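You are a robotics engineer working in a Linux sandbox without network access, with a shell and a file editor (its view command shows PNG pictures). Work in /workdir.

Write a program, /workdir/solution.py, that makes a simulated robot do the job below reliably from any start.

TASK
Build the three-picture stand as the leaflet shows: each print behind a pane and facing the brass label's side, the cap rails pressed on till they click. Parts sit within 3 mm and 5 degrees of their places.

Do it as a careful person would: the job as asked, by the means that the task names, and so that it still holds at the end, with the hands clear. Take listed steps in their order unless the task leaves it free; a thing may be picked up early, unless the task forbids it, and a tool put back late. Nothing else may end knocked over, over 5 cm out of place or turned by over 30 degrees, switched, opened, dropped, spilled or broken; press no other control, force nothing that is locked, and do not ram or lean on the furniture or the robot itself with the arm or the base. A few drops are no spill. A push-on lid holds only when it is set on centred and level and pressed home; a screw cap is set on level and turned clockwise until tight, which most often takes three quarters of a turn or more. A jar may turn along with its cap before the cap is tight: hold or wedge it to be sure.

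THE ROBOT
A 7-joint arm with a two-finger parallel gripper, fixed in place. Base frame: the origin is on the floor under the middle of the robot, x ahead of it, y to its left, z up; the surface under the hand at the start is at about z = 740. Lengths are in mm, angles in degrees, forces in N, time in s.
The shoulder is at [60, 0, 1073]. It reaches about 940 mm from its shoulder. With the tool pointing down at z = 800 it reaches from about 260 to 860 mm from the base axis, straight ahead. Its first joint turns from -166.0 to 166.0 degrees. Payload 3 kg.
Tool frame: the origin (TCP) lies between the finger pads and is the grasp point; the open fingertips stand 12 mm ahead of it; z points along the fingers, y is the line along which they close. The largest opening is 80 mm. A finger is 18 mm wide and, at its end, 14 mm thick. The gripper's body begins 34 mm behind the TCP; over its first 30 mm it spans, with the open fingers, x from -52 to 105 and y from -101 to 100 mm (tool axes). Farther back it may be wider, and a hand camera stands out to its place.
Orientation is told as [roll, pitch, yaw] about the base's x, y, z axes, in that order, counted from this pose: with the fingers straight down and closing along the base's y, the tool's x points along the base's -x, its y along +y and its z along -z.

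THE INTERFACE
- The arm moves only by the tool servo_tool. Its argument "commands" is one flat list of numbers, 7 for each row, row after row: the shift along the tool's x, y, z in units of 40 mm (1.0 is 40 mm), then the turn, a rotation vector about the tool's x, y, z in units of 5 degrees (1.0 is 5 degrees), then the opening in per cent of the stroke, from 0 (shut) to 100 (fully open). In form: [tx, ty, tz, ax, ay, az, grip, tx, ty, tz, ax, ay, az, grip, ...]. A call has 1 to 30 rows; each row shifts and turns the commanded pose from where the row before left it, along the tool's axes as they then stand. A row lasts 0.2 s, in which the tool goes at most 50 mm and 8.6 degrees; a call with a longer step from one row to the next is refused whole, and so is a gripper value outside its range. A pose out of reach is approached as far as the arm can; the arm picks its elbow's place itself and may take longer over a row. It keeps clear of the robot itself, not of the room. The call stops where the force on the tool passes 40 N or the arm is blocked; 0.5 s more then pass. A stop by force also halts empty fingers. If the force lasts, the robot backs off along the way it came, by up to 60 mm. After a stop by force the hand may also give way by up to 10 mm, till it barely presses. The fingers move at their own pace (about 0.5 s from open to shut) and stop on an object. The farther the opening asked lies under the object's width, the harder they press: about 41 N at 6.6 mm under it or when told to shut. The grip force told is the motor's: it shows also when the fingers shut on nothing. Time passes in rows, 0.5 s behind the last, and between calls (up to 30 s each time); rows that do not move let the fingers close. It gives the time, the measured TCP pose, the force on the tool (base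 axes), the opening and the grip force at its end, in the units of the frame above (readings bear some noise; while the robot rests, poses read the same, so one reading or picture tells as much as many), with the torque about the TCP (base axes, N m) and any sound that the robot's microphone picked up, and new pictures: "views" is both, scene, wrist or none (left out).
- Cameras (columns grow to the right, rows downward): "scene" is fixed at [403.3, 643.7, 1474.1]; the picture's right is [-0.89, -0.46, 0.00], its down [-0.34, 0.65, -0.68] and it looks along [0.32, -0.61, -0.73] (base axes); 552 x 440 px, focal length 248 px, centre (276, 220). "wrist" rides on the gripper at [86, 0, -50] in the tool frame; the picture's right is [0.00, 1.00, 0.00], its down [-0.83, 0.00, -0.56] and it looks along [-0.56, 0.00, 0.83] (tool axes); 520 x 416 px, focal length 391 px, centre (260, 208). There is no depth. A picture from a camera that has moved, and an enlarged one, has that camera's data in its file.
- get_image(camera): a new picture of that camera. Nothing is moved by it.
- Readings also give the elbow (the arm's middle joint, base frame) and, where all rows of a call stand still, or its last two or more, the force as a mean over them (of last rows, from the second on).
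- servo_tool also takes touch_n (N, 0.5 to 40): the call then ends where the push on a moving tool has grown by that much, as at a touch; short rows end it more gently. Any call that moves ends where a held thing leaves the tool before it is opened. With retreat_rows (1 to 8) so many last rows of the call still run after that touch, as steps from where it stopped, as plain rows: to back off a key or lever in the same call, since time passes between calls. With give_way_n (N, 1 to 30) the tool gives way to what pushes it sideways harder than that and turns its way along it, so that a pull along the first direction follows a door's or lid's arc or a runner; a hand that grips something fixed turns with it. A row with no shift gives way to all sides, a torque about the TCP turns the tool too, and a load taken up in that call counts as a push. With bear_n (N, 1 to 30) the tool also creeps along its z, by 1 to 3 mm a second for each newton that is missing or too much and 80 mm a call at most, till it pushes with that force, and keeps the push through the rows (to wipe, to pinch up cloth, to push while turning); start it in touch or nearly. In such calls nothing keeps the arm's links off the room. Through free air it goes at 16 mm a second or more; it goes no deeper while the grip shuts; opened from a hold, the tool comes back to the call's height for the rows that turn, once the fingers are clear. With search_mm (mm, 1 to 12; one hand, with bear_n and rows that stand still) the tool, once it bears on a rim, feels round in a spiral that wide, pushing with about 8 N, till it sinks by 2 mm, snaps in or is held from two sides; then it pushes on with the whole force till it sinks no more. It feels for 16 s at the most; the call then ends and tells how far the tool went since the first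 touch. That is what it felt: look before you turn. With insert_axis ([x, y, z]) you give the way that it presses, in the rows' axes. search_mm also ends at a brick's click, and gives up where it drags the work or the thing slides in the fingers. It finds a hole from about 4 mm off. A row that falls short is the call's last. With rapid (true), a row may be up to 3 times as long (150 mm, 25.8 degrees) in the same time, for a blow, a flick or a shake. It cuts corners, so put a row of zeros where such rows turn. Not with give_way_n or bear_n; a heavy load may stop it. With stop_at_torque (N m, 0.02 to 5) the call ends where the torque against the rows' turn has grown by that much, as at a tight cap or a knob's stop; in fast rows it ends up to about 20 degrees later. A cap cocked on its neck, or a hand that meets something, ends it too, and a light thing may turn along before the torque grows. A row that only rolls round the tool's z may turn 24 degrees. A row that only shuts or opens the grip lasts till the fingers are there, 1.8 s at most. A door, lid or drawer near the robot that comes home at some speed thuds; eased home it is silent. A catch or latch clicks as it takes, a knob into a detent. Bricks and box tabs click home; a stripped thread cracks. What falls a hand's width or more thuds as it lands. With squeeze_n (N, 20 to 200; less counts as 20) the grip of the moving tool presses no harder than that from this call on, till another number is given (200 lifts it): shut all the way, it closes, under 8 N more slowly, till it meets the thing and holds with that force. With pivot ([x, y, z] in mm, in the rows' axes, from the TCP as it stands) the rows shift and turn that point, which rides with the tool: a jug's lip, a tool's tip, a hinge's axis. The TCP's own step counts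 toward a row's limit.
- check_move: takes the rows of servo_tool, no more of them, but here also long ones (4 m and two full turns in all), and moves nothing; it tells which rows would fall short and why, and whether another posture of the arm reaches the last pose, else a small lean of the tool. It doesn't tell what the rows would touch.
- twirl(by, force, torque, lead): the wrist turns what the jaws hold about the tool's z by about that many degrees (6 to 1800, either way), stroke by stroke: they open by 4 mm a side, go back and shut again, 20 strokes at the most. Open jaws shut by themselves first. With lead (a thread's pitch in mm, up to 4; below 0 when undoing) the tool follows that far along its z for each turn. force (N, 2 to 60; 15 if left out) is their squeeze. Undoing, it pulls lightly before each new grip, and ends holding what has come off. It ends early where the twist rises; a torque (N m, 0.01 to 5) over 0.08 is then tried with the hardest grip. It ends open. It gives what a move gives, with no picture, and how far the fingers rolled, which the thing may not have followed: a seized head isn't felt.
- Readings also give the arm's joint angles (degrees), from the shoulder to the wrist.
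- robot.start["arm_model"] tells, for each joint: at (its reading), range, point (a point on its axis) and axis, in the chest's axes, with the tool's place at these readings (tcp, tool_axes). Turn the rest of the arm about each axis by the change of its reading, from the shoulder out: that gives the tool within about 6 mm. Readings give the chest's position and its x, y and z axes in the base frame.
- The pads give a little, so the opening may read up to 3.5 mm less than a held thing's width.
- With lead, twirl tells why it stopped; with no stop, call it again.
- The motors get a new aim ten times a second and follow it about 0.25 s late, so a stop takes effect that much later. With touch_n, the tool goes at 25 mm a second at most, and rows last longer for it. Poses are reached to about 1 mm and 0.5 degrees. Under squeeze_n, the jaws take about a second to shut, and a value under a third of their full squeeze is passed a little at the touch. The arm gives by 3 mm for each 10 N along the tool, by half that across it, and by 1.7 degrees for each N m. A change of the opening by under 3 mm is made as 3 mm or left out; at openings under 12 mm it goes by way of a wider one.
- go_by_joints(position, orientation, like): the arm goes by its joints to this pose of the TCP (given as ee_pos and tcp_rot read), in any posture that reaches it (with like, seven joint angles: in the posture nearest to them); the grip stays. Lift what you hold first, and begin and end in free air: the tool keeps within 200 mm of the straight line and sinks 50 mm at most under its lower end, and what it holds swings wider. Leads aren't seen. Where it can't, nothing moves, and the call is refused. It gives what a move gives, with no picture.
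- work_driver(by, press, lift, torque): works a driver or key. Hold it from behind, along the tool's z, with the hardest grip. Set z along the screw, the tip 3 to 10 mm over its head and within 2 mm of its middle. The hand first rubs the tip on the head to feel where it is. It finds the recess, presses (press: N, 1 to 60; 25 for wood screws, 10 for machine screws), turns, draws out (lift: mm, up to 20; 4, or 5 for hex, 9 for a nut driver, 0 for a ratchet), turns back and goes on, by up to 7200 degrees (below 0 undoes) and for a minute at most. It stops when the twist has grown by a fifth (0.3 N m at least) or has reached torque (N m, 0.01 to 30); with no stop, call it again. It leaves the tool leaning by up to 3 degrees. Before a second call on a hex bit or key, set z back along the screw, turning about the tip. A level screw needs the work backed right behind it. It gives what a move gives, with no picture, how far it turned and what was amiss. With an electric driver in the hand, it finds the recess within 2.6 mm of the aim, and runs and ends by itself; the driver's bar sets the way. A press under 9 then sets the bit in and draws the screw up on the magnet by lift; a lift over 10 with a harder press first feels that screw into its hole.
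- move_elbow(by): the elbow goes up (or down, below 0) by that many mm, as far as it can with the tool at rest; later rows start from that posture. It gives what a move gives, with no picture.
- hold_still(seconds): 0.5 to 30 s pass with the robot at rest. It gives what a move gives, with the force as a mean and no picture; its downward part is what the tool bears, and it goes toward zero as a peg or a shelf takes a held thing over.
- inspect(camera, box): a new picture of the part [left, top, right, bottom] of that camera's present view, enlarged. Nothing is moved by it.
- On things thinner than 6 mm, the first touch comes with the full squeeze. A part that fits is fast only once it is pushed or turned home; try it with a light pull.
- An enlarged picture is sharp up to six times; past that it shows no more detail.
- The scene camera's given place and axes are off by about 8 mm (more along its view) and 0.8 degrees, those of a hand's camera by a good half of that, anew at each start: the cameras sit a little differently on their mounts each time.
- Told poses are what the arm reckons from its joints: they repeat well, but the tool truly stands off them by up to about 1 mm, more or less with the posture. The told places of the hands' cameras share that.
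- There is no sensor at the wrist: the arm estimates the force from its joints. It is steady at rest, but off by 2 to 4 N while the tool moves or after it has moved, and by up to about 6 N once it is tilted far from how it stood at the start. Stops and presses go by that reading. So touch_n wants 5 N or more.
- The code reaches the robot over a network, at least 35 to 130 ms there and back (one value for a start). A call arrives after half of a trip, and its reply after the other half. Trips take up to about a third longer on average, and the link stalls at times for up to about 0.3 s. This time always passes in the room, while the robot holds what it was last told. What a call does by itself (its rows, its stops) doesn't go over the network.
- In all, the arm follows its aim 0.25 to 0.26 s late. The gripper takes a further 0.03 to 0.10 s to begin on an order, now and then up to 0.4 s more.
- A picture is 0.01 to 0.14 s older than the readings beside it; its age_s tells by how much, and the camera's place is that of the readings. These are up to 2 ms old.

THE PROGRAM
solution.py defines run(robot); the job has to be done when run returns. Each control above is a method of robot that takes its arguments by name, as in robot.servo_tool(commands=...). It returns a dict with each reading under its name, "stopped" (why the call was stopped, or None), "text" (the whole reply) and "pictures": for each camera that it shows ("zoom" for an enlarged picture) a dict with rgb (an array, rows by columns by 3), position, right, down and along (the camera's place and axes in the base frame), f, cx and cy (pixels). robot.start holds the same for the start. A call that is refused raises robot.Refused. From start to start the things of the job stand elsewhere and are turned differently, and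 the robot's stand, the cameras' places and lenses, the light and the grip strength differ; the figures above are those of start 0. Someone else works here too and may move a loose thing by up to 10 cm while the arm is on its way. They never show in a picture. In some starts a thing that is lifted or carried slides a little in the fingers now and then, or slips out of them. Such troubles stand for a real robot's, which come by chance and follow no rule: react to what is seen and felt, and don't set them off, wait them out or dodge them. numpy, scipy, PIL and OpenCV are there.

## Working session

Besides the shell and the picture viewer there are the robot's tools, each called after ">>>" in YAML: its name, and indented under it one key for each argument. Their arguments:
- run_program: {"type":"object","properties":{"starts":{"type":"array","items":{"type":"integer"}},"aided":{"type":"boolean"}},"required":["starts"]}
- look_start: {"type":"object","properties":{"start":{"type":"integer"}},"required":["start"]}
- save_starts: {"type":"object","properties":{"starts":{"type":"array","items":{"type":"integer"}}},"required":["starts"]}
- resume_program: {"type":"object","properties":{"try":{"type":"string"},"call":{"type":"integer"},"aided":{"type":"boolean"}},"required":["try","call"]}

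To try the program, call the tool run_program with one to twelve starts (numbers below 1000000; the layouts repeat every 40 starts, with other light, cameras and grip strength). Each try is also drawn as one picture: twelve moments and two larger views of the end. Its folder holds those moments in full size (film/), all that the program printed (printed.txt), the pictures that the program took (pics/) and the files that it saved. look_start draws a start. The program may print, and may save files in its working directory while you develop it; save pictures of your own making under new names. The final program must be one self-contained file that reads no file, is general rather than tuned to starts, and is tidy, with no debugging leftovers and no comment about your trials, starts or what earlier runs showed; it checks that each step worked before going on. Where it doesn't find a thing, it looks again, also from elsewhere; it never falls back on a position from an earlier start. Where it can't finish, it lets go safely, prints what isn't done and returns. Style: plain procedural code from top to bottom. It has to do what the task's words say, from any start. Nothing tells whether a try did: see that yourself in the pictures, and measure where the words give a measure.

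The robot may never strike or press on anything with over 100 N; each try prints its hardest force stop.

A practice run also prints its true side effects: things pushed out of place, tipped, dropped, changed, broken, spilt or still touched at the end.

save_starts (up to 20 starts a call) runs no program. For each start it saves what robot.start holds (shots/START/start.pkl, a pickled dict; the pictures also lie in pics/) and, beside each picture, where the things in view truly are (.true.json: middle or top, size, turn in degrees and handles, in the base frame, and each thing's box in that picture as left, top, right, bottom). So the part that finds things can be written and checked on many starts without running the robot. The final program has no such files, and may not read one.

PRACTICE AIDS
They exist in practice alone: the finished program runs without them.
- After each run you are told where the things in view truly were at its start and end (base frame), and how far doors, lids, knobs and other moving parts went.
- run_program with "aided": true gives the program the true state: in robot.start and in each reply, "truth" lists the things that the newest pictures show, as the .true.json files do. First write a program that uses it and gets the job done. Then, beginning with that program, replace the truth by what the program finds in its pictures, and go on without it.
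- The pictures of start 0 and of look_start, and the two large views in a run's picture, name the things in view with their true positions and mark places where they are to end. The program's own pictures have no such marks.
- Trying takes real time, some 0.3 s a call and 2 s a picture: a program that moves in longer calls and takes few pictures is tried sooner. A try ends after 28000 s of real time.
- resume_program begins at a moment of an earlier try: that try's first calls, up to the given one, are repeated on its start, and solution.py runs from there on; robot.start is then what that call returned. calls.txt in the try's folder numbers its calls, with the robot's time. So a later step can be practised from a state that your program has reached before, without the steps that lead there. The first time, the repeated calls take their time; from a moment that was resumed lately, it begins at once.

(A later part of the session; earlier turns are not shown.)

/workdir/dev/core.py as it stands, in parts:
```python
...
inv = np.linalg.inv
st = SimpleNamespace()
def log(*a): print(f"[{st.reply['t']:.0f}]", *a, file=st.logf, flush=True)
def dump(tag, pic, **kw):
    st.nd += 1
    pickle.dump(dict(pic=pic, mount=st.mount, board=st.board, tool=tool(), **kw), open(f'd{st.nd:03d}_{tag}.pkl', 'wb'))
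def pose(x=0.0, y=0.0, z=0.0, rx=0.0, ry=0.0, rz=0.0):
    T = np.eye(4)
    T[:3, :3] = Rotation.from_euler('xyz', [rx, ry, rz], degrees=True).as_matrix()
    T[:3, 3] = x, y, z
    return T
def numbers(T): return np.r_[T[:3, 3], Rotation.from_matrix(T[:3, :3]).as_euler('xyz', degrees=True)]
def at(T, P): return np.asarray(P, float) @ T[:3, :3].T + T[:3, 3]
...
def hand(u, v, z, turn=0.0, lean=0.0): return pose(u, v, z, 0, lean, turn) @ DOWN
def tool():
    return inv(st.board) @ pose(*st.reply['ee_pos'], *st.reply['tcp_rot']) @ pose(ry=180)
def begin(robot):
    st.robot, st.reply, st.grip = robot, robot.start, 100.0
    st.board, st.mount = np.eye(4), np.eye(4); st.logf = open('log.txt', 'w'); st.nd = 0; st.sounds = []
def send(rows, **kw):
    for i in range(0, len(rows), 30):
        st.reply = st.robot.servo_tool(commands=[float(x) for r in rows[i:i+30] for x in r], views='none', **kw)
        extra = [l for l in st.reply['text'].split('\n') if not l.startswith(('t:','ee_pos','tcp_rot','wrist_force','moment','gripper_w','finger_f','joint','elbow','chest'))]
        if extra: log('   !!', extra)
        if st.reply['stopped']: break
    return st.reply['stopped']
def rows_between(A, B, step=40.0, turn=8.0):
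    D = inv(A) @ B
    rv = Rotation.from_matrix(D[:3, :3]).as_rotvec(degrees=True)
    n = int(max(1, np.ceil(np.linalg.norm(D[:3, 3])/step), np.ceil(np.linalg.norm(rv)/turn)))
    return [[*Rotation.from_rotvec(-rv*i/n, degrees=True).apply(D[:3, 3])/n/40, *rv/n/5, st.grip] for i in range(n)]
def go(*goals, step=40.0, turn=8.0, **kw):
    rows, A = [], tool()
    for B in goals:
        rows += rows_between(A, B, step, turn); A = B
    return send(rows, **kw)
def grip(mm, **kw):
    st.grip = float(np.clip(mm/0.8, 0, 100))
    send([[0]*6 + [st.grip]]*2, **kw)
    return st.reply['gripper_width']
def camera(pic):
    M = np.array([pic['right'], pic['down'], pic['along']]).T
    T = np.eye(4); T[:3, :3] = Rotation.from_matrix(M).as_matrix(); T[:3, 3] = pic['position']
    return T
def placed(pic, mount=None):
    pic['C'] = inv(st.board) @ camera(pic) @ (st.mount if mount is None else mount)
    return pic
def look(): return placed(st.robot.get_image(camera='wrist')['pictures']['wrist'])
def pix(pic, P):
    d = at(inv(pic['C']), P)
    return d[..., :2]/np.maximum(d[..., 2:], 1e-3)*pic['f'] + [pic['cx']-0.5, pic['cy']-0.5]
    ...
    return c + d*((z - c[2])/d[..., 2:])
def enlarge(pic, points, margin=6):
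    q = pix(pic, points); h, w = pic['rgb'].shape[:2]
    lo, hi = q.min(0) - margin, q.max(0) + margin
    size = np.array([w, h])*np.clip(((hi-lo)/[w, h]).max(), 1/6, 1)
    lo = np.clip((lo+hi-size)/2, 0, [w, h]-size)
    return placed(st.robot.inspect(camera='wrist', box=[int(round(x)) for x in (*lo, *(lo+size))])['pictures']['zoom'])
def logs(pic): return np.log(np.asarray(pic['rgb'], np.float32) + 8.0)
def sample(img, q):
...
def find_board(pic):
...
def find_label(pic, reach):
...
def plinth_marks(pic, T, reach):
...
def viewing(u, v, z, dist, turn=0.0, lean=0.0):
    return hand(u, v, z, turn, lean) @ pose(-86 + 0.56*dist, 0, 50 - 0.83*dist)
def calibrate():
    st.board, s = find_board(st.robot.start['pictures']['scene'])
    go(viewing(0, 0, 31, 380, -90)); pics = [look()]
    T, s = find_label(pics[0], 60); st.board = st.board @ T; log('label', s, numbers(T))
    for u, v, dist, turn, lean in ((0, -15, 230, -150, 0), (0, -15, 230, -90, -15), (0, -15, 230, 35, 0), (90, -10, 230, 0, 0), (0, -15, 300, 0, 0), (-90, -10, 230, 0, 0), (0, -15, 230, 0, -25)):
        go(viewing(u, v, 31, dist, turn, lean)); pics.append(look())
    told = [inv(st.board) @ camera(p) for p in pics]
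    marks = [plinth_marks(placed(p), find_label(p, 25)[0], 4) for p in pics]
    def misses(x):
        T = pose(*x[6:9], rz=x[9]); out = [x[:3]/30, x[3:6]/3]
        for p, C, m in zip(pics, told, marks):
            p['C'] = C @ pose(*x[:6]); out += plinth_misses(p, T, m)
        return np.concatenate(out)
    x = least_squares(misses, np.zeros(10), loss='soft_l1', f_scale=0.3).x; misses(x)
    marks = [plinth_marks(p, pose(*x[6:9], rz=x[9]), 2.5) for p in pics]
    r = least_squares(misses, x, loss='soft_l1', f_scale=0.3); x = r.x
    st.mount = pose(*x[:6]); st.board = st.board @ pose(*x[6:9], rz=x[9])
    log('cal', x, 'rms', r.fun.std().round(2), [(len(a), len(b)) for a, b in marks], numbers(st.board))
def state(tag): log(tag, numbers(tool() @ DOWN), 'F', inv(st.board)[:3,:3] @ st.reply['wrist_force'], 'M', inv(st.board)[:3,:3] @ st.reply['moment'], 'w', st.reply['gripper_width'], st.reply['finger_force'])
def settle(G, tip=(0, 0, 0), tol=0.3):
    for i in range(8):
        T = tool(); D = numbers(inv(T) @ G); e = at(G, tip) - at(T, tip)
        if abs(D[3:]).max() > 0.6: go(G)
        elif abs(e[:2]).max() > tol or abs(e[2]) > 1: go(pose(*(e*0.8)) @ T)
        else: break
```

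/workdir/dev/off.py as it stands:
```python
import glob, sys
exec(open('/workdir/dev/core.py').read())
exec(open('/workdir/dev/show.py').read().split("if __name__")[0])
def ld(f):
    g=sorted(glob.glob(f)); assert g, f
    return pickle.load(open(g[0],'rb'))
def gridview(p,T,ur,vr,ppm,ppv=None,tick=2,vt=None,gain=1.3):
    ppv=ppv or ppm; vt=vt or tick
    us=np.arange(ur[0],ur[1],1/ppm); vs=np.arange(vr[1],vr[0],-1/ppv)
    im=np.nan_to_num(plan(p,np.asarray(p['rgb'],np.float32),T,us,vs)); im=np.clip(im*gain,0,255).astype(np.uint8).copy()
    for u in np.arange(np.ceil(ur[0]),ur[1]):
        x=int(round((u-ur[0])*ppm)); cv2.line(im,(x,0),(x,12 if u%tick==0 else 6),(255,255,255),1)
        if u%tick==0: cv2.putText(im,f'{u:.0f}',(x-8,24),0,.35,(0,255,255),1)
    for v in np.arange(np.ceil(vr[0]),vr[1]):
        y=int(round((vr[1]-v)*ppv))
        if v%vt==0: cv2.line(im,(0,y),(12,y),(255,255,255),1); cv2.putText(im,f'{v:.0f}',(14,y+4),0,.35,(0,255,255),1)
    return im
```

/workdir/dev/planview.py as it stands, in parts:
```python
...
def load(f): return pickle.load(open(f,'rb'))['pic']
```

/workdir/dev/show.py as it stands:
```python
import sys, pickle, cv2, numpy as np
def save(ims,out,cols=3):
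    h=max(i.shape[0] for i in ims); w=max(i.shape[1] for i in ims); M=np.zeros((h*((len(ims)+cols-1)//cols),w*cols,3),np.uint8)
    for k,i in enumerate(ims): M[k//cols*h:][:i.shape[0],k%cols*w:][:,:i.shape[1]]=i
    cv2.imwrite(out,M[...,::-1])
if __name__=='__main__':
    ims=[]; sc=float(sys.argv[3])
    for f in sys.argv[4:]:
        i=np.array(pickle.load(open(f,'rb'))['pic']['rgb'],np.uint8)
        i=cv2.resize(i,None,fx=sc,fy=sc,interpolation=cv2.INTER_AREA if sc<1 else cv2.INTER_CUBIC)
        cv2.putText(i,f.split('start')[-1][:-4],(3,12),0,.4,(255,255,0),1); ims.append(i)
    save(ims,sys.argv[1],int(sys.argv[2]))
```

View /tmp/a.png

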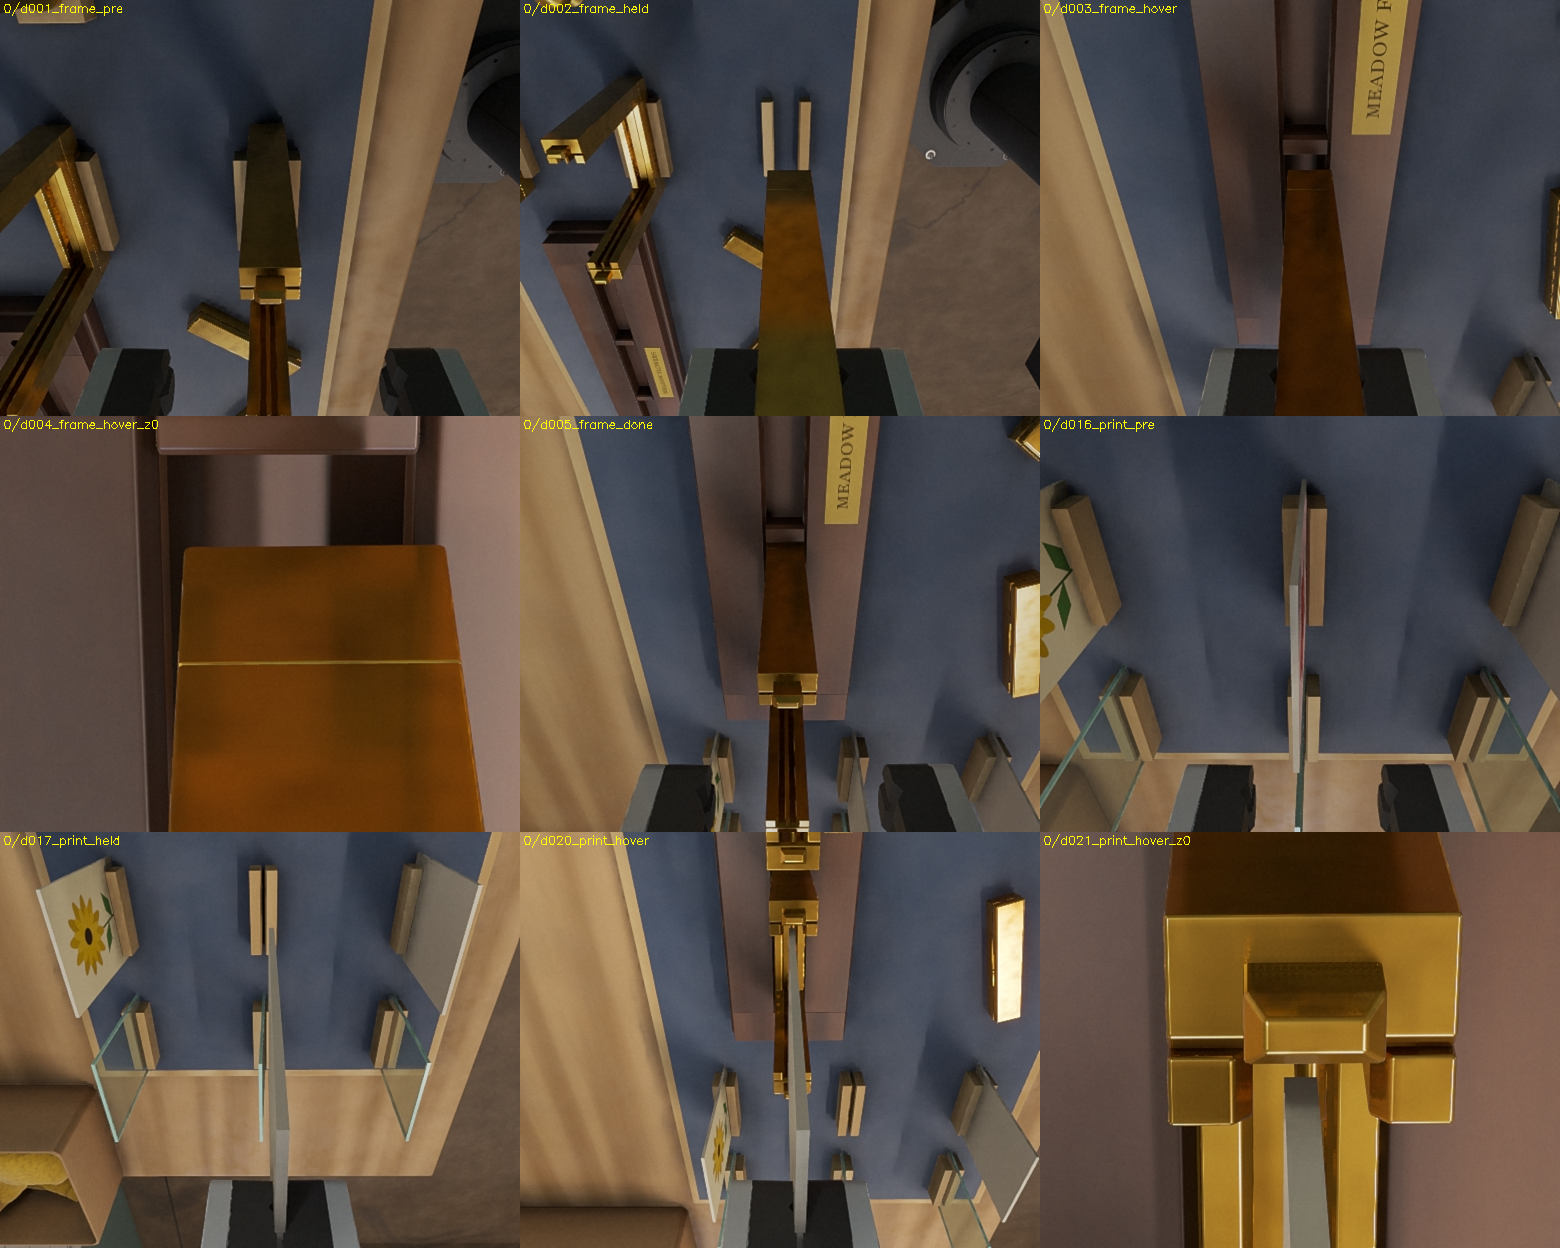

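View /workdir/start0/pics/000_scene.png

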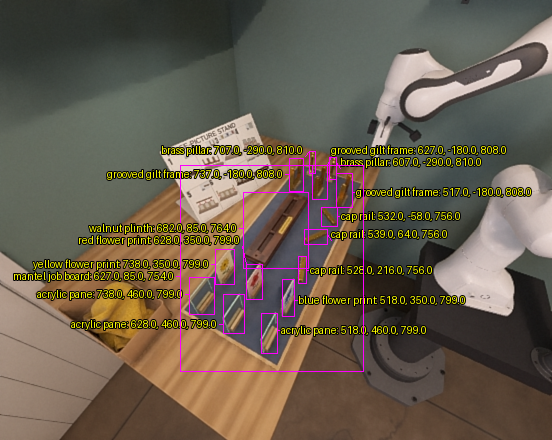

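```bash
cd /workdir && cat > /tmp/t.py <<'E'
exec(open('/workdir/dev/off.py').read())
np.set_printoptions(precision=3)
for f in sorted(glob.glob('runs/011_start0/d0*.pkl'))[:30:2]:
    d=pickle.load(open(f,'rb')); T=d['board']@d['tool']; C=camera(d['pic'])
    print(f[-22:], numbers(inv(T)@C), C[:3,3]-at(T,[86,0,-50]), d['pic']['position'], d['pic']['right'])
for s in range(8):
    S=pickle.load(open(f'shots/{s}/start.pkl','rb')); T=pose(*S['ee_pos'],*S['tcp_rot'])@pose(ry=180); C=camera(S['pictures']['wrist'])
    print(s, S['ee_pos'], S['tcp_rot'], numbers(inv(T)@C), S['pictures']['wrist']['f'])
E
python3 /tmp/t.py; ls runs/007_start1 | head -30
```

```text
rt0/d001_frame_pre.pkl [ 85.997   1.65  -50.5   -34.205   0.077  89.941] [-1.65 -0.    0.5 ] [ 514.2 -306.   948.2] [-1.    -0.003  0.001]
0/d003_frame_hover.pkl [ 85.962   2.237 -50.596 -34.223   0.037  89.985] [-2.236  0.021  0.6  ] [678.3  62.3 936.9] [-1.    -0.009  0.002]
t0/d005_frame_done.pkl [ 86.1     1.788 -50.597 -34.187   0.016  89.967] [-1.787 -0.1    0.6  ] [678.   61.5 968.7] [-1.    -0.001  0.002]
t0/d007_frame_held.pkl [ 86.175   1.802 -50.85  -34.18    0.025  89.965] [-1.8   -0.192  0.85 ] [ 624.1 -305.6 1038.9] [-1.    -0.011  0.   ]
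009_frame_hover_z0.pkl [ 85.704   1.827 -50.844 -34.144   0.037  89.979] [-1.825  0.285  0.85 ] [679.1 -40.9 936. ] [-1.    -0.006  0.004]
rt0/d011_frame_pre.pkl [ 85.846   1.771 -51.059 -34.15    0.085  89.977] [-1.775  0.161  1.052] [ 734.  -304.7  949.8] [-1.    -0.002 -0.002]
0/d013_frame_hover.pkl [ 85.799   2.011 -50.953 -34.178   0.032  89.903] [-2.014  0.186  0.95 ] [ 678.5 -142.8  936. ] [-1.    -0.009 -0.001]
t0/d015_frame_done.pkl [ 85.777   1.8   -50.501 -34.235   0.037  89.949] [-1.8    0.225  0.5  ] [ 678.6 -143.   969.2] [-1.    -0.001  0.001]
t0/d017_print_held.pkl [ 85.7     2.1   -50.5   -34.175   0.068  89.955] [-2.1  0.3  0.5] [ 622.   264.2 1058.4] [-1.    -0.001  0.001]
d019_print_held_z1.pkl [ 85.8     2.1   -50.5   -34.175   0.07   89.953] [-2.1  0.2  0.5] [ 622.   264.1 1058.4] [-1.    -0.001  0.001]
021_print_hover_z0.pkl [ 86.      1.9   -50.5   -34.18    0.105  89.98 ] [-1.9  0.   0.5] [ 680.6  101.1 1025.5] [-1.    -0.     0.002]
t0/d023_print_done.pkl [ 85.666   1.612 -50.555 -34.232   0.056  89.981] [-1.613  0.337  0.55 ] [677.9 101.7 999.6] [-1.    -0.    -0.001]
d025_print_done_z1.pkl [ 85.565   1.712 -50.456 -34.232   0.065  89.97 ] [-1.713  0.437  0.45 ] [677.8 101.8 999.5] [-1.    -0.001 -0.001]
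rt0/d027_pane_held.pkl [ 85.952   2.036 -50.547 -34.182   0.053  89.914] [-2.035  0.033  0.55 ] [ 622.5  374.7 1059.4] [-1.    -0.01   0.003]
/d029_pane_held_z1.pkl [ 86.158   1.438 -50.647 -34.305   0.093  90.134] [-1.435 -0.167  0.65 ] [ 623.1  374.5 1059.5] [-1.    -0.006  0.003]
0 [443.2, -197.8, 1018.1] [0.0, 0.0, 0.0] [ 88.1     0.5   -50.5   -34.154  -0.043  89.914] 391.4
1 [514.4, 9.1, 1061.8] [0.0, 0.0, 0.0] [ 86.8    -1.2   -50.6   -34.224   0.044  89.988] 391.4
2 [281.8, 412.9, 1067.9] [0.0, 0.0, 0.0] [ 87.9     0.7   -50.6   -34.275  -0.032  89.934] 391.4
3 [157.5, 392.7, 1078.7] [-0.1, 0.0, 0.0] [ 86.2     2.012 -50.404 -34.2     0.071  89.956] 391.4
4 [385.3, 166.0, 1027.1] [0.0, -0.1, 0.2] [ 84.912   0.397 -50.248 -34.351  -0.076  89.995] 391.4
5 [238.1, 408.0, 1074.7] [-0.1, 0.0, 0.1] [ 87.301  -0.536 -50.799 -34.162  -0.101  89.876] 391.4
6 [-19.2, 399.0, 1068.2] [0.0, 0.0, -0.2] [ 85.594  -1.799 -50.5   -34.208   0.078  89.962] 391.4
7 [484.3, 13.6, 1060.7] [0.0, 0.1, 0.0] [ 87.288   0.8   -50.548 -34.295   0.051  90.022] 391.4
board.pkl
cal0.pkl
cal1.pkl
cal2.pkl
cal3.pkl
cal4.pkl
cal5.pkl
cal6.pkl
cal7.pkl
cal8.pkl
cal9.pkl
calls.txt
film
film.png
leaf.pkl
leafz.pkl
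pics
printed.txt
solution.py
```

```bash
cd /workdir && python3 - <<'E'
s=open('dev/core.py').read()
old=s[s.index("def placed("):s.index("def pix(")]
new='''MOUNT = pose(86, 0, -50, -34.15, 0, 90)
def rest(): send([[0]*6 + [st.grip]]*2)
def look(points=None, margin=6):
    rest(); C = tool() @ MOUNT @ st.mount
    if points is None: r = st.robot.get_image(camera='wrist'); pic = r['pictures']['wrist']
    else:
        full = st.robot.start['pictures']['wrist']
        q = pix(dict(full, C=C), points); h, w = full['rgb'].shape[:2]
        lo, hi = q.min(0) - margin, q.max(0) + margin
        size = np.array([w, h])*np.clip(((hi-lo)/[w, h]).max(), 1/6, 1)
        lo = np.clip((lo+hi-size)/2, 0, [w, h]-size)
        r = st.robot.inspect(camera='wrist', box=[int(round(x)) for x in (*lo, *(lo+size))]); pic = r['pictures']['zoom']
    st.truth = r.get('truth')
    return dict(pic, C=C, tool=tool())
'''
s=s.replace(old,new)
s=s.replace(s[s.index("def enlarge("):s.index("def logs(")],'')
s=s.replace("""    told = [inv(st.board) @ camera(p) for p in pics]
    marks = [plinth_marks(placed(p), find_label(p, 25)[0], 4) for p in pics]""","""    pics[0]['C'] = inv(T) @ pics[0]['C']; told = [p['C'] for p in pics]
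    marks = [plinth_marks(p, find_label(p, 25)[0], 4) for p in pics]""")
s=s.replace("'elbow','chest')","'elbow','chest','mean force')")
s=s.replace("tool=tool(), **kw)","tool=tool(), truth=st.truth, width=st.reply['gripper_width'], **kw)")
open('dev/core.py','w').write(s)
E
cat > dev/e3.py <<'E'
def shot(tag, P=None):
    p = look(None if P is None else np.array(P, float)); dump(tag, p); return p
def things(name):
    T = st.truth['things'] if isinstance(st.truth, dict) else st.truth
    return [(at(inv(st.board), t['centre']), (t['yaw'] - numbers(st.board)[5] + 90) % 180 - 90, t['tilt']) for t in T if name in t['name']]
def tell(name, near):
    T = things(name)
    if T: log('   truth', name, *min(T, key=lambda t: np.linalg.norm(t[0] - near)))
def up(z): go(hand(*tool()[:2, 3], max(z, tool()[2, 3])))
def stretch(T):
    d = at(inv(st.board @ T), [60, 0, 1073]) + [0, 0, 207]
    return np.hypot(d[2], np.hypot(d[0], d[1]) - 88)
def frames():
    for k, (v, u) in enumerate(((-165, -102), (-55, 0), (55, 102))):
        st.grip = 50; up(190)
        G = hand(305, v, 150); go(hand(305, v, 190), G); settle(G); shot('frame_pre')
        G = hand(305, v, 100); go(G, step=25); settle(G)
        grip(0); state('gripped')
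        go(hand(305, v, 125), step=10); go(hand(305, v, 250)); state('lifted')
        G = hand(u+40, 0, 136); go(hand(u+40, 0, 250), G); settle(G, (-40, 0, 100)); state('hover')
        shot('frame_hover'); tell('frame', [u, 0, 95]); shot('frame_hoverz', [[u+46, -14, 30], [u+46, 14, 70]])
        go(hand(u+40, 0, 105), step=3, touch_n=7); state('down')
        if tool()[2, 3] > 118: raise RuntimeError('frame')
        grip(40); go(hand(u+40, 0, 170)); shot('frame_done'); tell('frame', [u, 0, 75])
def sheets():
    for name, v, u, dv in (('print', -55, -102, 2.2), ('print', -165, 0, 2.2), ('print', 55, 102, 2.2), ('pane', -165, -102, -2.2), ('pane', -55, 0, -2.2), ('pane', 55, 102, -2.2)):
        u0 = -265 if name == 'print' else -375
        st.grip = 35; up(190)
        if v == 55 and stretch(hand(u0, v, 130)) > 705:
            lean = next((a for a in range(10, 56, 5) if stretch(hand(u0+27, v, 92, 0, a)) < 700), 55); log('lean', lean, stretch(hand(u0+27, v, 92, 0, lean)))
            G = hand(u0+27, v, 92, 0, lean)
            go(hand(u0+40, -55, 200), hand(u0+45, v, 170, 0, lean), G @ pose(z=-35)); shot(name+'_leanpre')
            go(G, step=20); settle(G); state('at')
            grip(0); state('gripped'); go(pose(z=25) @ G, step=10); go(pose(0, -10, 70) @ G); state('lifted')
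            G = hand(u0+27, -165, 92, 0, lean); go(pose(z=70) @ G, pose(z=26) @ G); settle(pose(z=26) @ G); shot(name+'_leanhover')
            go(pose(z=-4) @ G, step=4, touch_n=6); state('parked')
            if tool()[2, 3] > 96: raise RuntimeError('park')
            grip(28); go(G @ pose(z=-35), hand(u0, -165, 190)); v = -165
        G = hand(u0, v, 135); go(hand(u0+20, v, 190), G); settle(G); shot(name+'_pre')
        G = hand(u0, v, 99); go(G, step=25); settle(G)
        grip(0); state('gripped')
        go(hand(u0, v, 125), step=10); go(hand(u0, v, 140), hand(-250, min(v, 0), 255)); state('lifted'); shot(name+'_held')
        G = hand(u, dv, 129+99); go(hand(u, dv, 255), G); settle(G, (0, 0, 100)); state('hover')
        shot(name+'_hover'); tell(name, [u, 0, 180]); shot(name+'_hoverz', [[u+46, -12, 120], [u+33, 12, 140]])
        go(hand(u, dv, 215), step=2, touch_n=6); state('entered')
        if tool()[2, 3] > 218: raise RuntimeError('sheet')
        go(hand(u, dv, 147 if name == 'pane' else 126), step=5, touch_n=7); state('down')
        if tool()[2, 3] > 150: raise RuntimeError('sheet stuck')
        grip(20); go(hand(u, 0, 190)); shot(name+'_done'); tell(name, [u, 0, 83]); shot(name+'_donez', [[u+46, -12, 120], [u+33, 12, 135]])
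def caps():
    for u in (-102, 0, 102):
        st.grip = 55; up(200); go(viewing(u*1.2, -145, 15, 330)); shot('cap_find')
        C = [c for c in things('cap') if c[0][2] < 30]; log('caps', C)
        c, yaw, _ = min(C, key=lambda c: c[0][0]); yaw = (yaw + 135) % 180 - 135
        go(hand(c[0], c[1], 200, yaw), hand(c[0], c[1], 130, yaw)); shot('cap_pre'); tell('cap', c)
        c, yaw, _ = min(things('cap'), key=lambda t: np.linalg.norm(t[0] - c)); yaw = (yaw + 135) % 180 - 135
        G = hand(c[0], c[1], 45, yaw); go(hand(c[0], c[1], 130, yaw), G); settle(G); shot('cap_near')
        G = hand(c[0], c[1], 15, yaw); go(G, step=15); settle(G); grip(0); state('gripped')
        go(hand(c[0], c[1], 200, yaw)); shot('cap_held')
        G = hand(u, 0, 154); go(hand(u, 0, 200), G); settle(G); state('hover'); shot('cap_hover'); tell('cap', [u, 0, 146])
        go(hand(u, 0, 135), step=2, touch_n=6); state('touch'); shot('cap_touch')
        go(hand(u, 0, 130), step=1, touch_n=25); state('pressed'); shot('cap_pressed'); tell('cap', [u, 0, 133])
        grip(40); go(hand(u, 0, 200)); shot('cap_done'); tell('cap', [u, 0, 133])
def pillars():
    for v, u in ((-75, -170), (25, 170)):
        st.grip = 50; up(200)
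        G = hand(375, v, 160); go(hand(375, v, 200), G); settle(G); shot('pillar_pre')
        G = hand(375, v, 109); go(G, step=25); settle(G); grip(0); state('gripped')
        go(hand(375, v, 130), step=10); go(hand(375, v, 280)); shot('pillar_held')
        G = hand(u, 0, 109+34); go(hand(u, 0, 280), G); settle(G, (0, 0, 109)); state('hover'); shot('pillar_hover'); tell('pillar', [u, 0, 95]); shot('pillar_hoverz', [[u, -14, 30], [u, 14, 70]])
        go(hand(u, 0, 118), step=2, touch_n=7); state('down')
        if tool()[2, 3] > 128:
            send([[0]*6 + [0]]*3, bear_n=10, search_mm=4); state('searched')
        grip(40); go(hand(u, 0, 200)); shot('pillar_done'); tell('pillar', [u, 0, 76])
def run(robot):
    begin(robot); calibrate()
    try: frames(); sheets(); caps(); pillars()
    except RuntimeError as e: print('failed', e)
E
cat dev/core.py dev/e3.py > solution.py
```

```text
(no output)
```

>>> run_program:
  starts: [0,1]
  aided: true

```text
start 0: the program ran to its end; ended at 174 s after 172 calls; force stops 0; side effects: trio print1 is still touched; picture: runs/012_start0/film.png
truly, at the start (base frame, mm): grooved gilt frame middle [737.0, -180.0, 808.0], turned -90.0 degrees; red flower print middle [628.0, 350.0, 799.0], turned -90.0 degrees; acrylic pane middle [738.0, 460.0, 799.0], turned -90.0 degrees; grooved gilt frame middle [627.0, -180.0, 808.0], turned -90.0 degrees; blue flower print middle [518.0, 350.0, 799.0], turned -90.0 degrees; acrylic pane middle [628.0, 460.0, 799.0], turned -90.0 degrees; grooved gilt frame middle [517.0, -180.0, 808.0], turned -90.0 degrees; yellow flower print middle [738.0, 350.0, 799.0], turned -90.0 degrees; acrylic pane middle [518.0, 460.0, 799.0], turned -90.0 degrees; brass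 pillar middle [707.0, -290.0, 810.0], turned -90.0 degrees; brass pillar middle [607.0, -290.0, 810.0], turned -90.0 degrees; cap rail middle [528.0, 216.0, 756.0], turned 107.0 degrees; cap rail middle [539.0, 64.0, 756.0], turned 57.0 degrees; cap rail middle [532.0, -58.0, 756.0], turned -38.0 degrees; mantel job board middle [627.0, 85.0, 754.0], turned -90.0 degrees; walnut plinth middle [682.0, 85.0, 764.0], turned -90.0 degrees
truly, at the end (base frame, mm): grooved gilt frame middle [682.0, -17.0, 824.0], turned -90.0 degrees; red flower print middle [684.0, 188.0, 832.0], turned -90.0 degrees; acrylic pane middle [738.0, 460.0, 799.0], turned -90.0 degrees; grooved gilt frame middle [682.0, 85.0, 824.0], turned -90.0 degrees; blue flower print middle [684.0, 85.0, 925.0], turned -90.0 degrees; acrylic pane middle [628.0, 460.0, 799.0], turned -90.0 degrees; grooved gilt frame middle [682.0, 187.0, 824.0], turned -90.0 degrees; yellow flower print middle [738.0, 350.0, 799.0], turned -90.0 degrees; acrylic pane middle [518.0, 460.0, 799.0], turned -90.0 degrees; brass pillar middle [607.0, -290.0, 810.0], turned -90.0 degrees; cap rail middle [528.0, 216.0, 756.0], turned 107.0 degrees; cap rail middle [539.0, 64.0, 756.0], turned 57.0 degrees; cap rail middle [532.0, -58.0, 756.0], turned -38.0 degrees; walnut plinth middle [682.0, 85.0, 764.0], turned -90.0 degrees; mantel job board middle [627.0, 85.0, 754.0], turned -90.0 degrees; leaflet middle [994.0, -15.0, 873.0], turned -106.0 degrees
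failed sheet

start 1: the program ran to its end; ended at 374 s after 354 calls; force stops 0; side effects: trio pane0 is still touched; picture: runs/012_start1/film.png
truly, at the start (base frame, mm): grooved gilt frame middle [719.0, 394.0, 808.0], turned -45.0 degrees; red flower print middle [268.0, 692.0, 799.0], turned -45.0 degrees; acrylic pane middle [268.0, 847.0, 799.0], turned -45.0 degrees; grooved gilt frame middle [641.0, 316.0, 808.0], turned -45.0 degrees; blue flower print middle [190.0, 614.0, 799.0], turned -45.0 degrees; acrylic pane middle [190.0, 770.0, 799.0], turned -45.0 degrees; grooved gilt frame middle [564.0, 238.0, 808.0], turned -45.0 degrees; yellow flower print middle [345.0, 770.0, 799.0], turned -45.0 degrees; acrylic pane middle [112.0, 692.0, 799.0], turned -45.0 degrees; brass pillar middle [776.0, 295.0, 810.0], turned -45.0 degrees; brass pillar middle [705.0, 224.0, 810.0], turned -45.0 degrees; cap rail middle [302.0, 528.0, 756.0], turned -41.0 degrees; cap rail middle [402.0, 408.0, 756.0], turned -141.0 degrees; cap rail middle [479.0, 351.0, 756.0], turned -43.0 degrees
truly, at the end (base frame, mm): grooved gilt frame middle [565.0, 471.0, 824.0], turned -45.0 degrees; red flower print middle [422.0, 616.0, 832.0], turned -45.0 degrees; acrylic pane middle [116.0, 687.0, 799.0], turned -45.0 degrees; grooved gilt frame middle [493.0, 543.0, 824.0], turned -45.0 degrees; blue flower print middle [494.0, 545.0, 832.0], turned -45.0 degrees; acrylic pane middle [491.0, 541.0, 832.0], turned -45.0 degrees; grooved gilt frame middle [421.0, 615.0, 824.0], turned -45.0 degrees; yellow flower print middle [566.0, 473.0, 832.0], turned -45.0 degrees; acrylic pane middle [420.0, 613.0, 832.0], turned -45.0 degrees; brass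 pillar middle [776.0, 295.0, 810.0], turned -45.0 degrees; brass pillar middle [705.0, 224.0, 810.0], turned -45.0 degrees; cap rail middle [402.0, 408.0, 756.0], turned -141.0 degrees; cap rail middle [479.0, 351.0, 756.0], turned -43.0 degrees; mantel job board middle [454.0, 503.0, 754.0], turned -45.0 degrees; walnut plinth middle [493.0, 542.0, 764.0], turned -45.0 degrees; shirt tray middle [295.0, 1080.0, 785.0], turned -45.0 degrees
failed park
```

```bash
cd /workdir; grep -v "at \|stopped in row" runs/012_start0/log.txt | cut -c1-150 | tail -22; echo; grep -v "stopped in row" runs/012_start1/log.txt | cut -c1-150
```

```text
[81] hover [ 39.74   0.21 135.97  -0.     0.     0.22] F [-0.5  0.7 -0.5] M [-0.21 -0.08  0.17] w 17.7 41.3
[82]    truth frame [ 0.14 -0.03 95.87] -0.0798631044432625 0
[85] down [ 40.34   0.21 115.47  -0.     0.     0.22] F [-1.2  0.1  1.1] M [-0.11 -0.14  0.1 ] w 17.7 41.1
[89]    truth frame [ 0.14 -0.03 74.87] -0.0798631044432625 0
[98] gripped [305.31  54.84  99.07  -0.     0.     0.22] F [-0.8  0.6  0.3] M [-0.13 -0.15  0.16] w 17.7 41.0
[100] lifted [304.31  54.64 250.67   0.1   -0.1   -0.38] F [-0.8 -0.6 -1.7] M [ 0.04 -0.13  0.19] w 17.7 41.2
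[105] hover [141.94   0.57 135.87  -0.3    0.1    0.12] F [-0.4 -0.3  0.3] M [-0.1  -0.18  0.13] w 17.7 41.0
[106]    truth frame [102.14   0.82  95.87] -0.0798631044432625 1
[110] down [142.74   0.57 115.17  -0.1    0.1    0.12] F [1.  0.1 2.2] M [-0.21  0.13  0.2 ] w 17.7 41.2
[113]    truth frame [102.14  -0.18  74.87] -0.0798631044432625 0
[125] gripped [-265.04  -54.86   98.87   -0.     -0.1    -0.18] F [ 0.2 -0.1  0. ] M [-0.08 -0.14  0.06] w 1.4 41.0
[128] lifted [-249.54  -55.39  255.27   -0.      0.      0.32] F [-0.5 -0.6  0.3] M [ 0.03 -0.12  0.01] w 1.4 41.3
[136] hover [-102.46    1.81  228.57    0.1    -0.1    -0.18] F [ 0.3  1.5 -1.1] M [-0.17 -0.06  0.01] w 1.4 41.6
[137]    truth print [-101.86    2.11  178.87] -0.0798631044432625 0
[140] entered [-100.86    2.21  214.37   -0.     -0.1    -0.18] F [-0.9  0.1  1.1] M [-0.08 -0.16  0.12] w 1.4 41.0
[144] down [-102.76    2.81  131.67   -0.2     0.1     0.42] F [ 1.6 -0.4  2.1] M [ 0.01 -0.14  0.16] w 1.4 41.1
[148]    truth print [-102.86    2.11   82.87] -0.0798631044432625 0
[164] gripped [-264.79 -164.86   99.27   -0.     -0.1     0.12] F [-1.4  1.3 -0.1] M [-0.17 -0.15  0.11] w 1.4 41.3
[167] lifted [-250.09 -165.19  254.77   -0.     -0.1     0.12] F [-1.3  0.  -2.4] M [-0.04 -0.24  0.1 ] w 1.4 41.7
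[170] hover [  0.74   1.77 227.87   0.2    0.3   -0.48] F [-0.5 -0.1  0.3] M [ 0.08 -0.16  0.15] w 1.4 41.1
[171]    truth print [  0.14   1.97 178.87] -0.0798631044432625 0
[174] entered [  0.94   1.27 224.87   0.2    0.2    0.02] F [-0.4  0.9  0.9] M [ 0.02 -0.16  0.2 ] w 1.4 41.3

[5] label 0.35613715648651123 [ 7. 11.  0.  0.  0.  0.]
[28] cal [ 1.34  0.77  7.66  0.01 -0.11  0.16 -0.66  1.23 -0.13 -0.51] rms 0.18 [(4, 2), (4, 1), (4, 0), (4, 1), (4, 1), (4, 1), (3, 1), (4, 0)] [492.
[47] gripped [ 305.19 -165.38  100.23    0.2     0.3    -0.29] F [-0.92  0.64 -0.4 ] M [-0.05 -0.21  0.13] w 17.6 34.1
[50] lifted [ 304.34 -165.24  250.43   -0.1    -0.1     0.11] F [-0.78 -0.78 -1.  ] M [-0.16 -0.17 -0.02] w 17.6 33.9
[60] hover [-62.25  -1.24 135.63   0.2    0.    -0.09] F [-2.62  0.49  0.5 ] M [-0.13 -0.23  0.04] w 17.6 33.9
[61]    truth frame [-102.13   -0.82   94.13] 0.008425755316892491 0
[65] down [-62.39   0.03 116.43   0.2    0.1   -0.09] F [-0.64  0.35  1.8 ] M [-0.01  0.03  0.18] w 17.6 33.3
[68]    truth frame [-102.13    0.59   75.13] 0.008425755316892491 0
[78] gripped [304.89 -54.93 100.33   0.2    0.     0.11] F [-1.49  0.92  0.1 ] M [ 0.01 -0.14  0.09] w 17.6 34.4
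[81] lifted [304.96 -55.56 250.63  -0.2    0.     0.11] F [-0.99 -0.71 -1.1 ] M [ 0.08 -0.17  0.03] w 17.6 34.2
[90] hover [ 40.42  -0.66 135.33   0.2    0.1    0.01] F [-2.05  0.78 -1.  ] M [ 0.13 -0.25  0.12] w 17.6 34.5
[91]    truth frame [ 0.4  -0.1  94.13] 0.008425755316892491 0
[95] down [ 39.5   -0.16 116.43   0.2    0.1    0.01] F [-1.77 -0.35  1.9 ] M [-0.02 -0.15  0.2 ] w 17.6 33.8
[98]    truth frame [-0.31  0.61 75.13] 0.008425755316892491 0
[119] gripped [304.8   54.89 100.83  -0.1    0.3    0.21] F [ 0.   -0.28  0.5 ] M [0.33 0.11 0.12] w 17.6 34.1
[121] lifted [304.24  54.18 249.93   0.3   -0.2   -0.19] F [-0.28 -0.71 -0.7 ] M [-0.01 -0.04 -0.05] w 17.6 34.5
[125] hover [141.82   0.06 136.13   0.1    0.     0.11] F [-0.71 -0.28  0.3 ] M [ 0.   -0.13  0.18] w 17.6 33.7
[126]    truth frame [102.93   0.62  94.13] 0.008425755316892491 0
[130] down [142.25   0.2  116.53  -0.     0.2    0.11] F [-0.71 -0.28  0.9 ] M [-0.16 -0.14  0.09] w 17.6 33.7
[134]    truth frame [102.22  -0.09  75.13] 0.008425755316892491 0
[144] gripped [-265.18  -54.87   99.03    0.1     0.      0.01] F [-0.14 -0.14  1.1 ] M [-0.01  0.01 -0.18] w 1.3 34.0
[147] lifted [-249.69  -54.51  255.13   -0.      0.1     0.01] F [-1.41  0.28 -0.5 ] M [-0.04 -0.11  0.03] w 1.3 34.3
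[158] hover [-102.2     3.35  228.43   -0.2     0.     -0.19] F [-0.71 -0.28  1.1 ] M [ 0.09 -0.08  0.04] w 1.3 33.6
[159]    truth print [-102.13    3.42  179.13] 0.008425755316892491 0
[163] entered [-102.91    1.79  215.23   -0.2     0.     -0.19] F [-1.06  0.49  1.2 ] M [-0.16 -0.13 -0.07] w 1.3 34.1
[167] down [-101.07    1.37  131.93    0.1     0.1     0.31] F [-2.05 -0.07  1.1 ] M [-0.01  0.06  0.17] w 1.3 34.0
[170]    truth print [-101.42    1.3    83.13] 0.008425755316892491 0
[186] gripped [-265.02 -164.89   99.23   -0.      0.1     0.11] F [0.07 0.21 0.7 ] M [-0.12 -0.08  0.04] w 1.3 33.6
[189] lifted [-250.81 -164.96  254.63   -0.     -0.3    -0.29] F [-0.42 -0.28 -0.1 ] M [ 0.01 -0.07  0.27] w 1.3 33.9
[195] hover [  0.33   2.09 228.33   0.2    0.1   -0.09] F [-1.41 -0.14  0.2 ] M [-0.13 -0.21  0.15] w 1.3 33.6
[196]    truth print [  0.4    2.73 179.13] 0.008425755316892491 0
[200] entered [  0.19   2.09 214.83  -0.2   -0.2   -0.09] F [-1.63  0.64  1.2 ] M [-0.08 -0.16  0.09] w 1.3 33.7
[204] down [  0.75   2.66 132.13   0.2    0.1    0.41] F [-1.98 -0.85  0.9 ] M [ 0.06 -0.06  0.18] w 1.3 34.7
[207]    truth print [ 0.4   2.73 83.13] 0.008425755316892491 0
[210] lean 20 697.7730810713688
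[222] at [-237.41   54.52   92.33   -0.1    20.     -0.29] F [0.21 1.06 0.6 ] M [-0.1   0.03  0.38] w 28.3 0.2
[223] gripped [-237.41   54.67   92.43   -0.1    20.     -0.29] F [0.42 0.85 0.7 ] M [-0.08  0.05  0.35] w 1.5 34.1
[225] lifted [-237.48   45.69  160.23   -0.3    19.8    -0.09] F [0.14 1.27 0.3 ] M [-0.14  0.04  0.26] w 1.5 33.8
[237] parked [-238.65 -164.68   92.43    0.2    19.9     0.01] F [-0.42  0.71  1.8 ] M [-0.23 -0.03  0.13] w 1.5 34.2
[252] gripped [-265.23 -164.4    99.13   -0.      0.      0.11] F [-1.2  -0.07  0.8 ] M [-0.09 -0.15  0.18] w 1.3 34.0
[255] lifted [-249.61 -165.18  254.53   -0.      0.1     0.11] F [-1.2   0.49  0.  ] M [ 0.   -0.25  0.14] w 1.3 33.6
[266] hover [101.8    1.47 227.83  -0.     0.     0.11] F [-1.48 -0.35 -0.8 ] M [-0.07 -0.14 -0.01] w 1.3 33.6
[267]    truth print [101.52   2.04 179.13] 0.008425755316892491 0
[270] entered [102.01   2.81 215.23  -0.     0.     0.01] F [-0.71 -0.99 -0.3 ] M [ 0.16 -0.17  0.1 ] w 1.3 33.8
[274] down [102.15   3.1  132.03  -0.     0.     0.01] F [-0.28 -0.85  0.5 ] M [ 0.01 -0.06  0.24] w 1.3 33.7
[278]    truth print [100.81   2.74  83.13] 0.008425755316892491 0
[298] gripped [-375.26 -165.69   99.53    0.1    -0.1    -0.09] F [-0.42  0.99  0.8 ] M [-0.25 -0.    0.09] w 1.3 33.2
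[301] lifted [-250.95 -166.24  254.63   -0.1    -0.1    -0.09] F [-0.78 -0.92 -0.5 ] M [ 0.1  -0.07  0.12] w 1.3 34.2
[305] hover [-101.85   -2.52  228.03    0.2     0.1    -0.09] F [-0.85 -1.56 -1.  ] M [ 0.12 -0.08  0.1 ] w 1.3 33.9
[306]    truth pane [-102.13   -2.24  178.13] 0.008425755316892491 0
[310] entered [-102.2    -2.87  214.53   -0.2    -0.2    -0.09] F [-1.2  -0.92 -0.2 ] M [ 0.02 -0.16  0.26] w 1.3 34.0
[313] down [-101.85   -1.53  147.83   -0.     -0.1     0.21] F [ 0.14 -0.28  0.4 ] M [-0.01 -0.09  0.27] w 1.3 34.4
[316]    truth pane [-101.42   -1.53   83.13] 0.008425755316892491 0
[331] gripped [-374.43  -54.96   98.63    0.1     0.      0.21] F [-1.77 -0.35  0.  ] M [ 0.06 -0.25  0.16] w 1.3 34.4
[334] lifted [-249.91  -54.73  254.93   -0.      0.4    -0.09] F [-1.13 -0.71 -0.9 ] M [ 0.08 -0.04  0.05] w 1.3 33.5
[338] hover [ -0.09  -2.01 227.63  -0.    -0.1   -0.09] F [-1.63 -1.34 -0.3 ] M [ 0.11 -0.07  0.04] w 1.3 34.0
[339]    truth pane [ -0.31  -2.22 179.13] 0.008425755316892491 0
[342] entered [  0.12  -2.36 215.33  -0.1   -0.1   -0.09] F [-0.5   0.21  0.2 ] M [-0.21 -0.01  0.15] w 1.3 34.3
[346] down [ -0.02  -1.94 146.83   0.3    0.1    0.41] F [-0.78 -1.2   0.4 ] M [ 0.06 -0.1   0.21] w 1.3 34.0
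[349]    truth pane [-0.31 -2.22 83.13] 0.008425755316892491 0
[351] lean 55 713.4943245664134
[359] at [-348.21   55.29   91.33   -0.2    55.     -0.09] F [1.84 0.42 2.3 ] M [-0.03 -0.17  0.11] w 28.3 0.1
[360] gripped [-348.28   55.36   91.53   -0.2    55.     -0.09] F [1.77 0.35 1.9 ] M [-0.01 -0.15  0.1 ] w 1.5 33.7
[362] lifted [-347.57   45.6   161.83   -0.3    54.9    -0.09] F [1.06 1.49 0.7 ] M [-0.11  0.06  0.2 ] w 1.5 34.8
[374] parked [-347.9  -164.48   97.73    0.5    55.      0.21] F [0.78 2.19 3.3 ] M [-0.14 -0.18  0.53] w 1.5 33.8
```

```bash
cd /workdir && cat > dev/e4.py <<'E'
def cgo(B, step=40.0, **kw):
    send(rows_between(st.cmd, B, step), **kw); st.cmd = B
def err(G): 
    T = tool(); return np.r_[T[:3,3]-G[:3,3], numbers(T@inv(G))[3:], (at(T,[0,0,100])-at(G,[0,0,100]))[:2]]
def run(robot):
    begin(robot); st.board, s = find_board(robot.start['pictures']['scene']); st.cmd = tool()
    for u in (-102, 0, 102):
        cgo(hand(-250, -50, 260)); G = hand(u, 0, 260); cgo(G); log('arrive', err(G)); rest(); log('rest  ', err(G))
        for z in (250, 245, 240, 235, 230):
            G = hand(u, 0, z); cgo(G, 5); log('down  ', err(G))
        rest(); log('rest  ', err(G))
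        for z in (225, 220):
            G = hand(u, 0, z); cgo(G, 2, touch_n=6); log('touch ', err(G))
        for dv in (0.3, 0.6, 0.9, 1.2, 1.5, 1.2, 0.9, 0.6, 0.3, 0, -0.3, -0.6):
            cgo(hand(u, dv, 220)); log('v', dv, err(G))
        for dv in (0.3, 0.6, 0.9, 1.2, 1.5, 1.2, 0.9, 0.6, 0.3, 0, -0.3, -0.6):
            cgo(hand(u+dv, 0, 220)); log('u', dv, err(G))
        for i in range(4): rest(); log('rest  ', err(G))
E
cat dev/core.py dev/e4.py > solution.py
```

```text
(no output)
```

>>> run_program:
  starts: [1]
  aided: true

```text
start 1: the program ran to its end; ended at 116 s after 117 calls; force stops 0; side effects: none; picture: runs/013_start1/film.png
truly, at the start (base frame, mm): grooved gilt frame middle [719.0, 394.0, 808.0], turned -45.0 degrees; red flower print middle [268.0, 692.0, 799.0], turned -45.0 degrees; acrylic pane middle [268.0, 847.0, 799.0], turned -45.0 degrees; grooved gilt frame middle [641.0, 316.0, 808.0], turned -45.0 degrees; blue flower print middle [190.0, 614.0, 799.0], turned -45.0 degrees; acrylic pane middle [190.0, 770.0, 799.0], turned -45.0 degrees; grooved gilt frame middle [564.0, 238.0, 808.0], turned -45.0 degrees; yellow flower print middle [345.0, 770.0, 799.0], turned -45.0 degrees; acrylic pane middle [112.0, 692.0, 799.0], turned -45.0 degrees; brass pillar middle [776.0, 295.0, 810.0], turned -45.0 degrees; brass pillar middle [705.0, 224.0, 810.0], turned -45.0 degrees; cap rail middle [302.0, 528.0, 756.0], turned -41.0 degrees; cap rail middle [402.0, 408.0, 756.0], turned -141.0 degrees; cap rail middle [479.0, 351.0, 756.0], turned -43.0 degrees
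truly, at the end (base frame, mm): grooved gilt frame middle [719.0, 394.0, 808.0], turned -45.0 degrees; red flower print middle [268.0, 692.0, 799.0], turned -45.0 degrees; acrylic pane middle [268.0, 847.0, 799.0], turned -45.0 degrees; grooved gilt frame middle [641.0, 316.0, 808.0], turned -45.0 degrees; blue flower print middle [190.0, 614.0, 799.0], turned -45.0 degrees; acrylic pane middle [190.0, 770.0, 799.0], turned -45.0 degrees; grooved gilt frame middle [564.0, 238.0, 808.0], turned -45.0 degrees; yellow flower print middle [345.0, 770.0, 799.0], turned -45.0 degrees; acrylic pane middle [112.0, 692.0, 799.0], turned -45.0 degrees; brass pillar middle [776.0, 295.0, 810.0], turned -45.0 degrees; brass pillar middle [705.0, 224.0, 810.0], turned -45.0 degrees; cap rail middle [302.0, 528.0, 756.0], turned -41.0 degrees; cap rail middle [402.0, 408.0, 756.0], turned -141.0 degrees; cap rail middle [479.0, 351.0, 756.0], turned -43.0 degrees; walnut plinth middle [493.0, 542.0, 764.0], turned -45.0 degrees; mantel job board middle [454.0, 503.0, 754.0], turned -45.0 degrees
```

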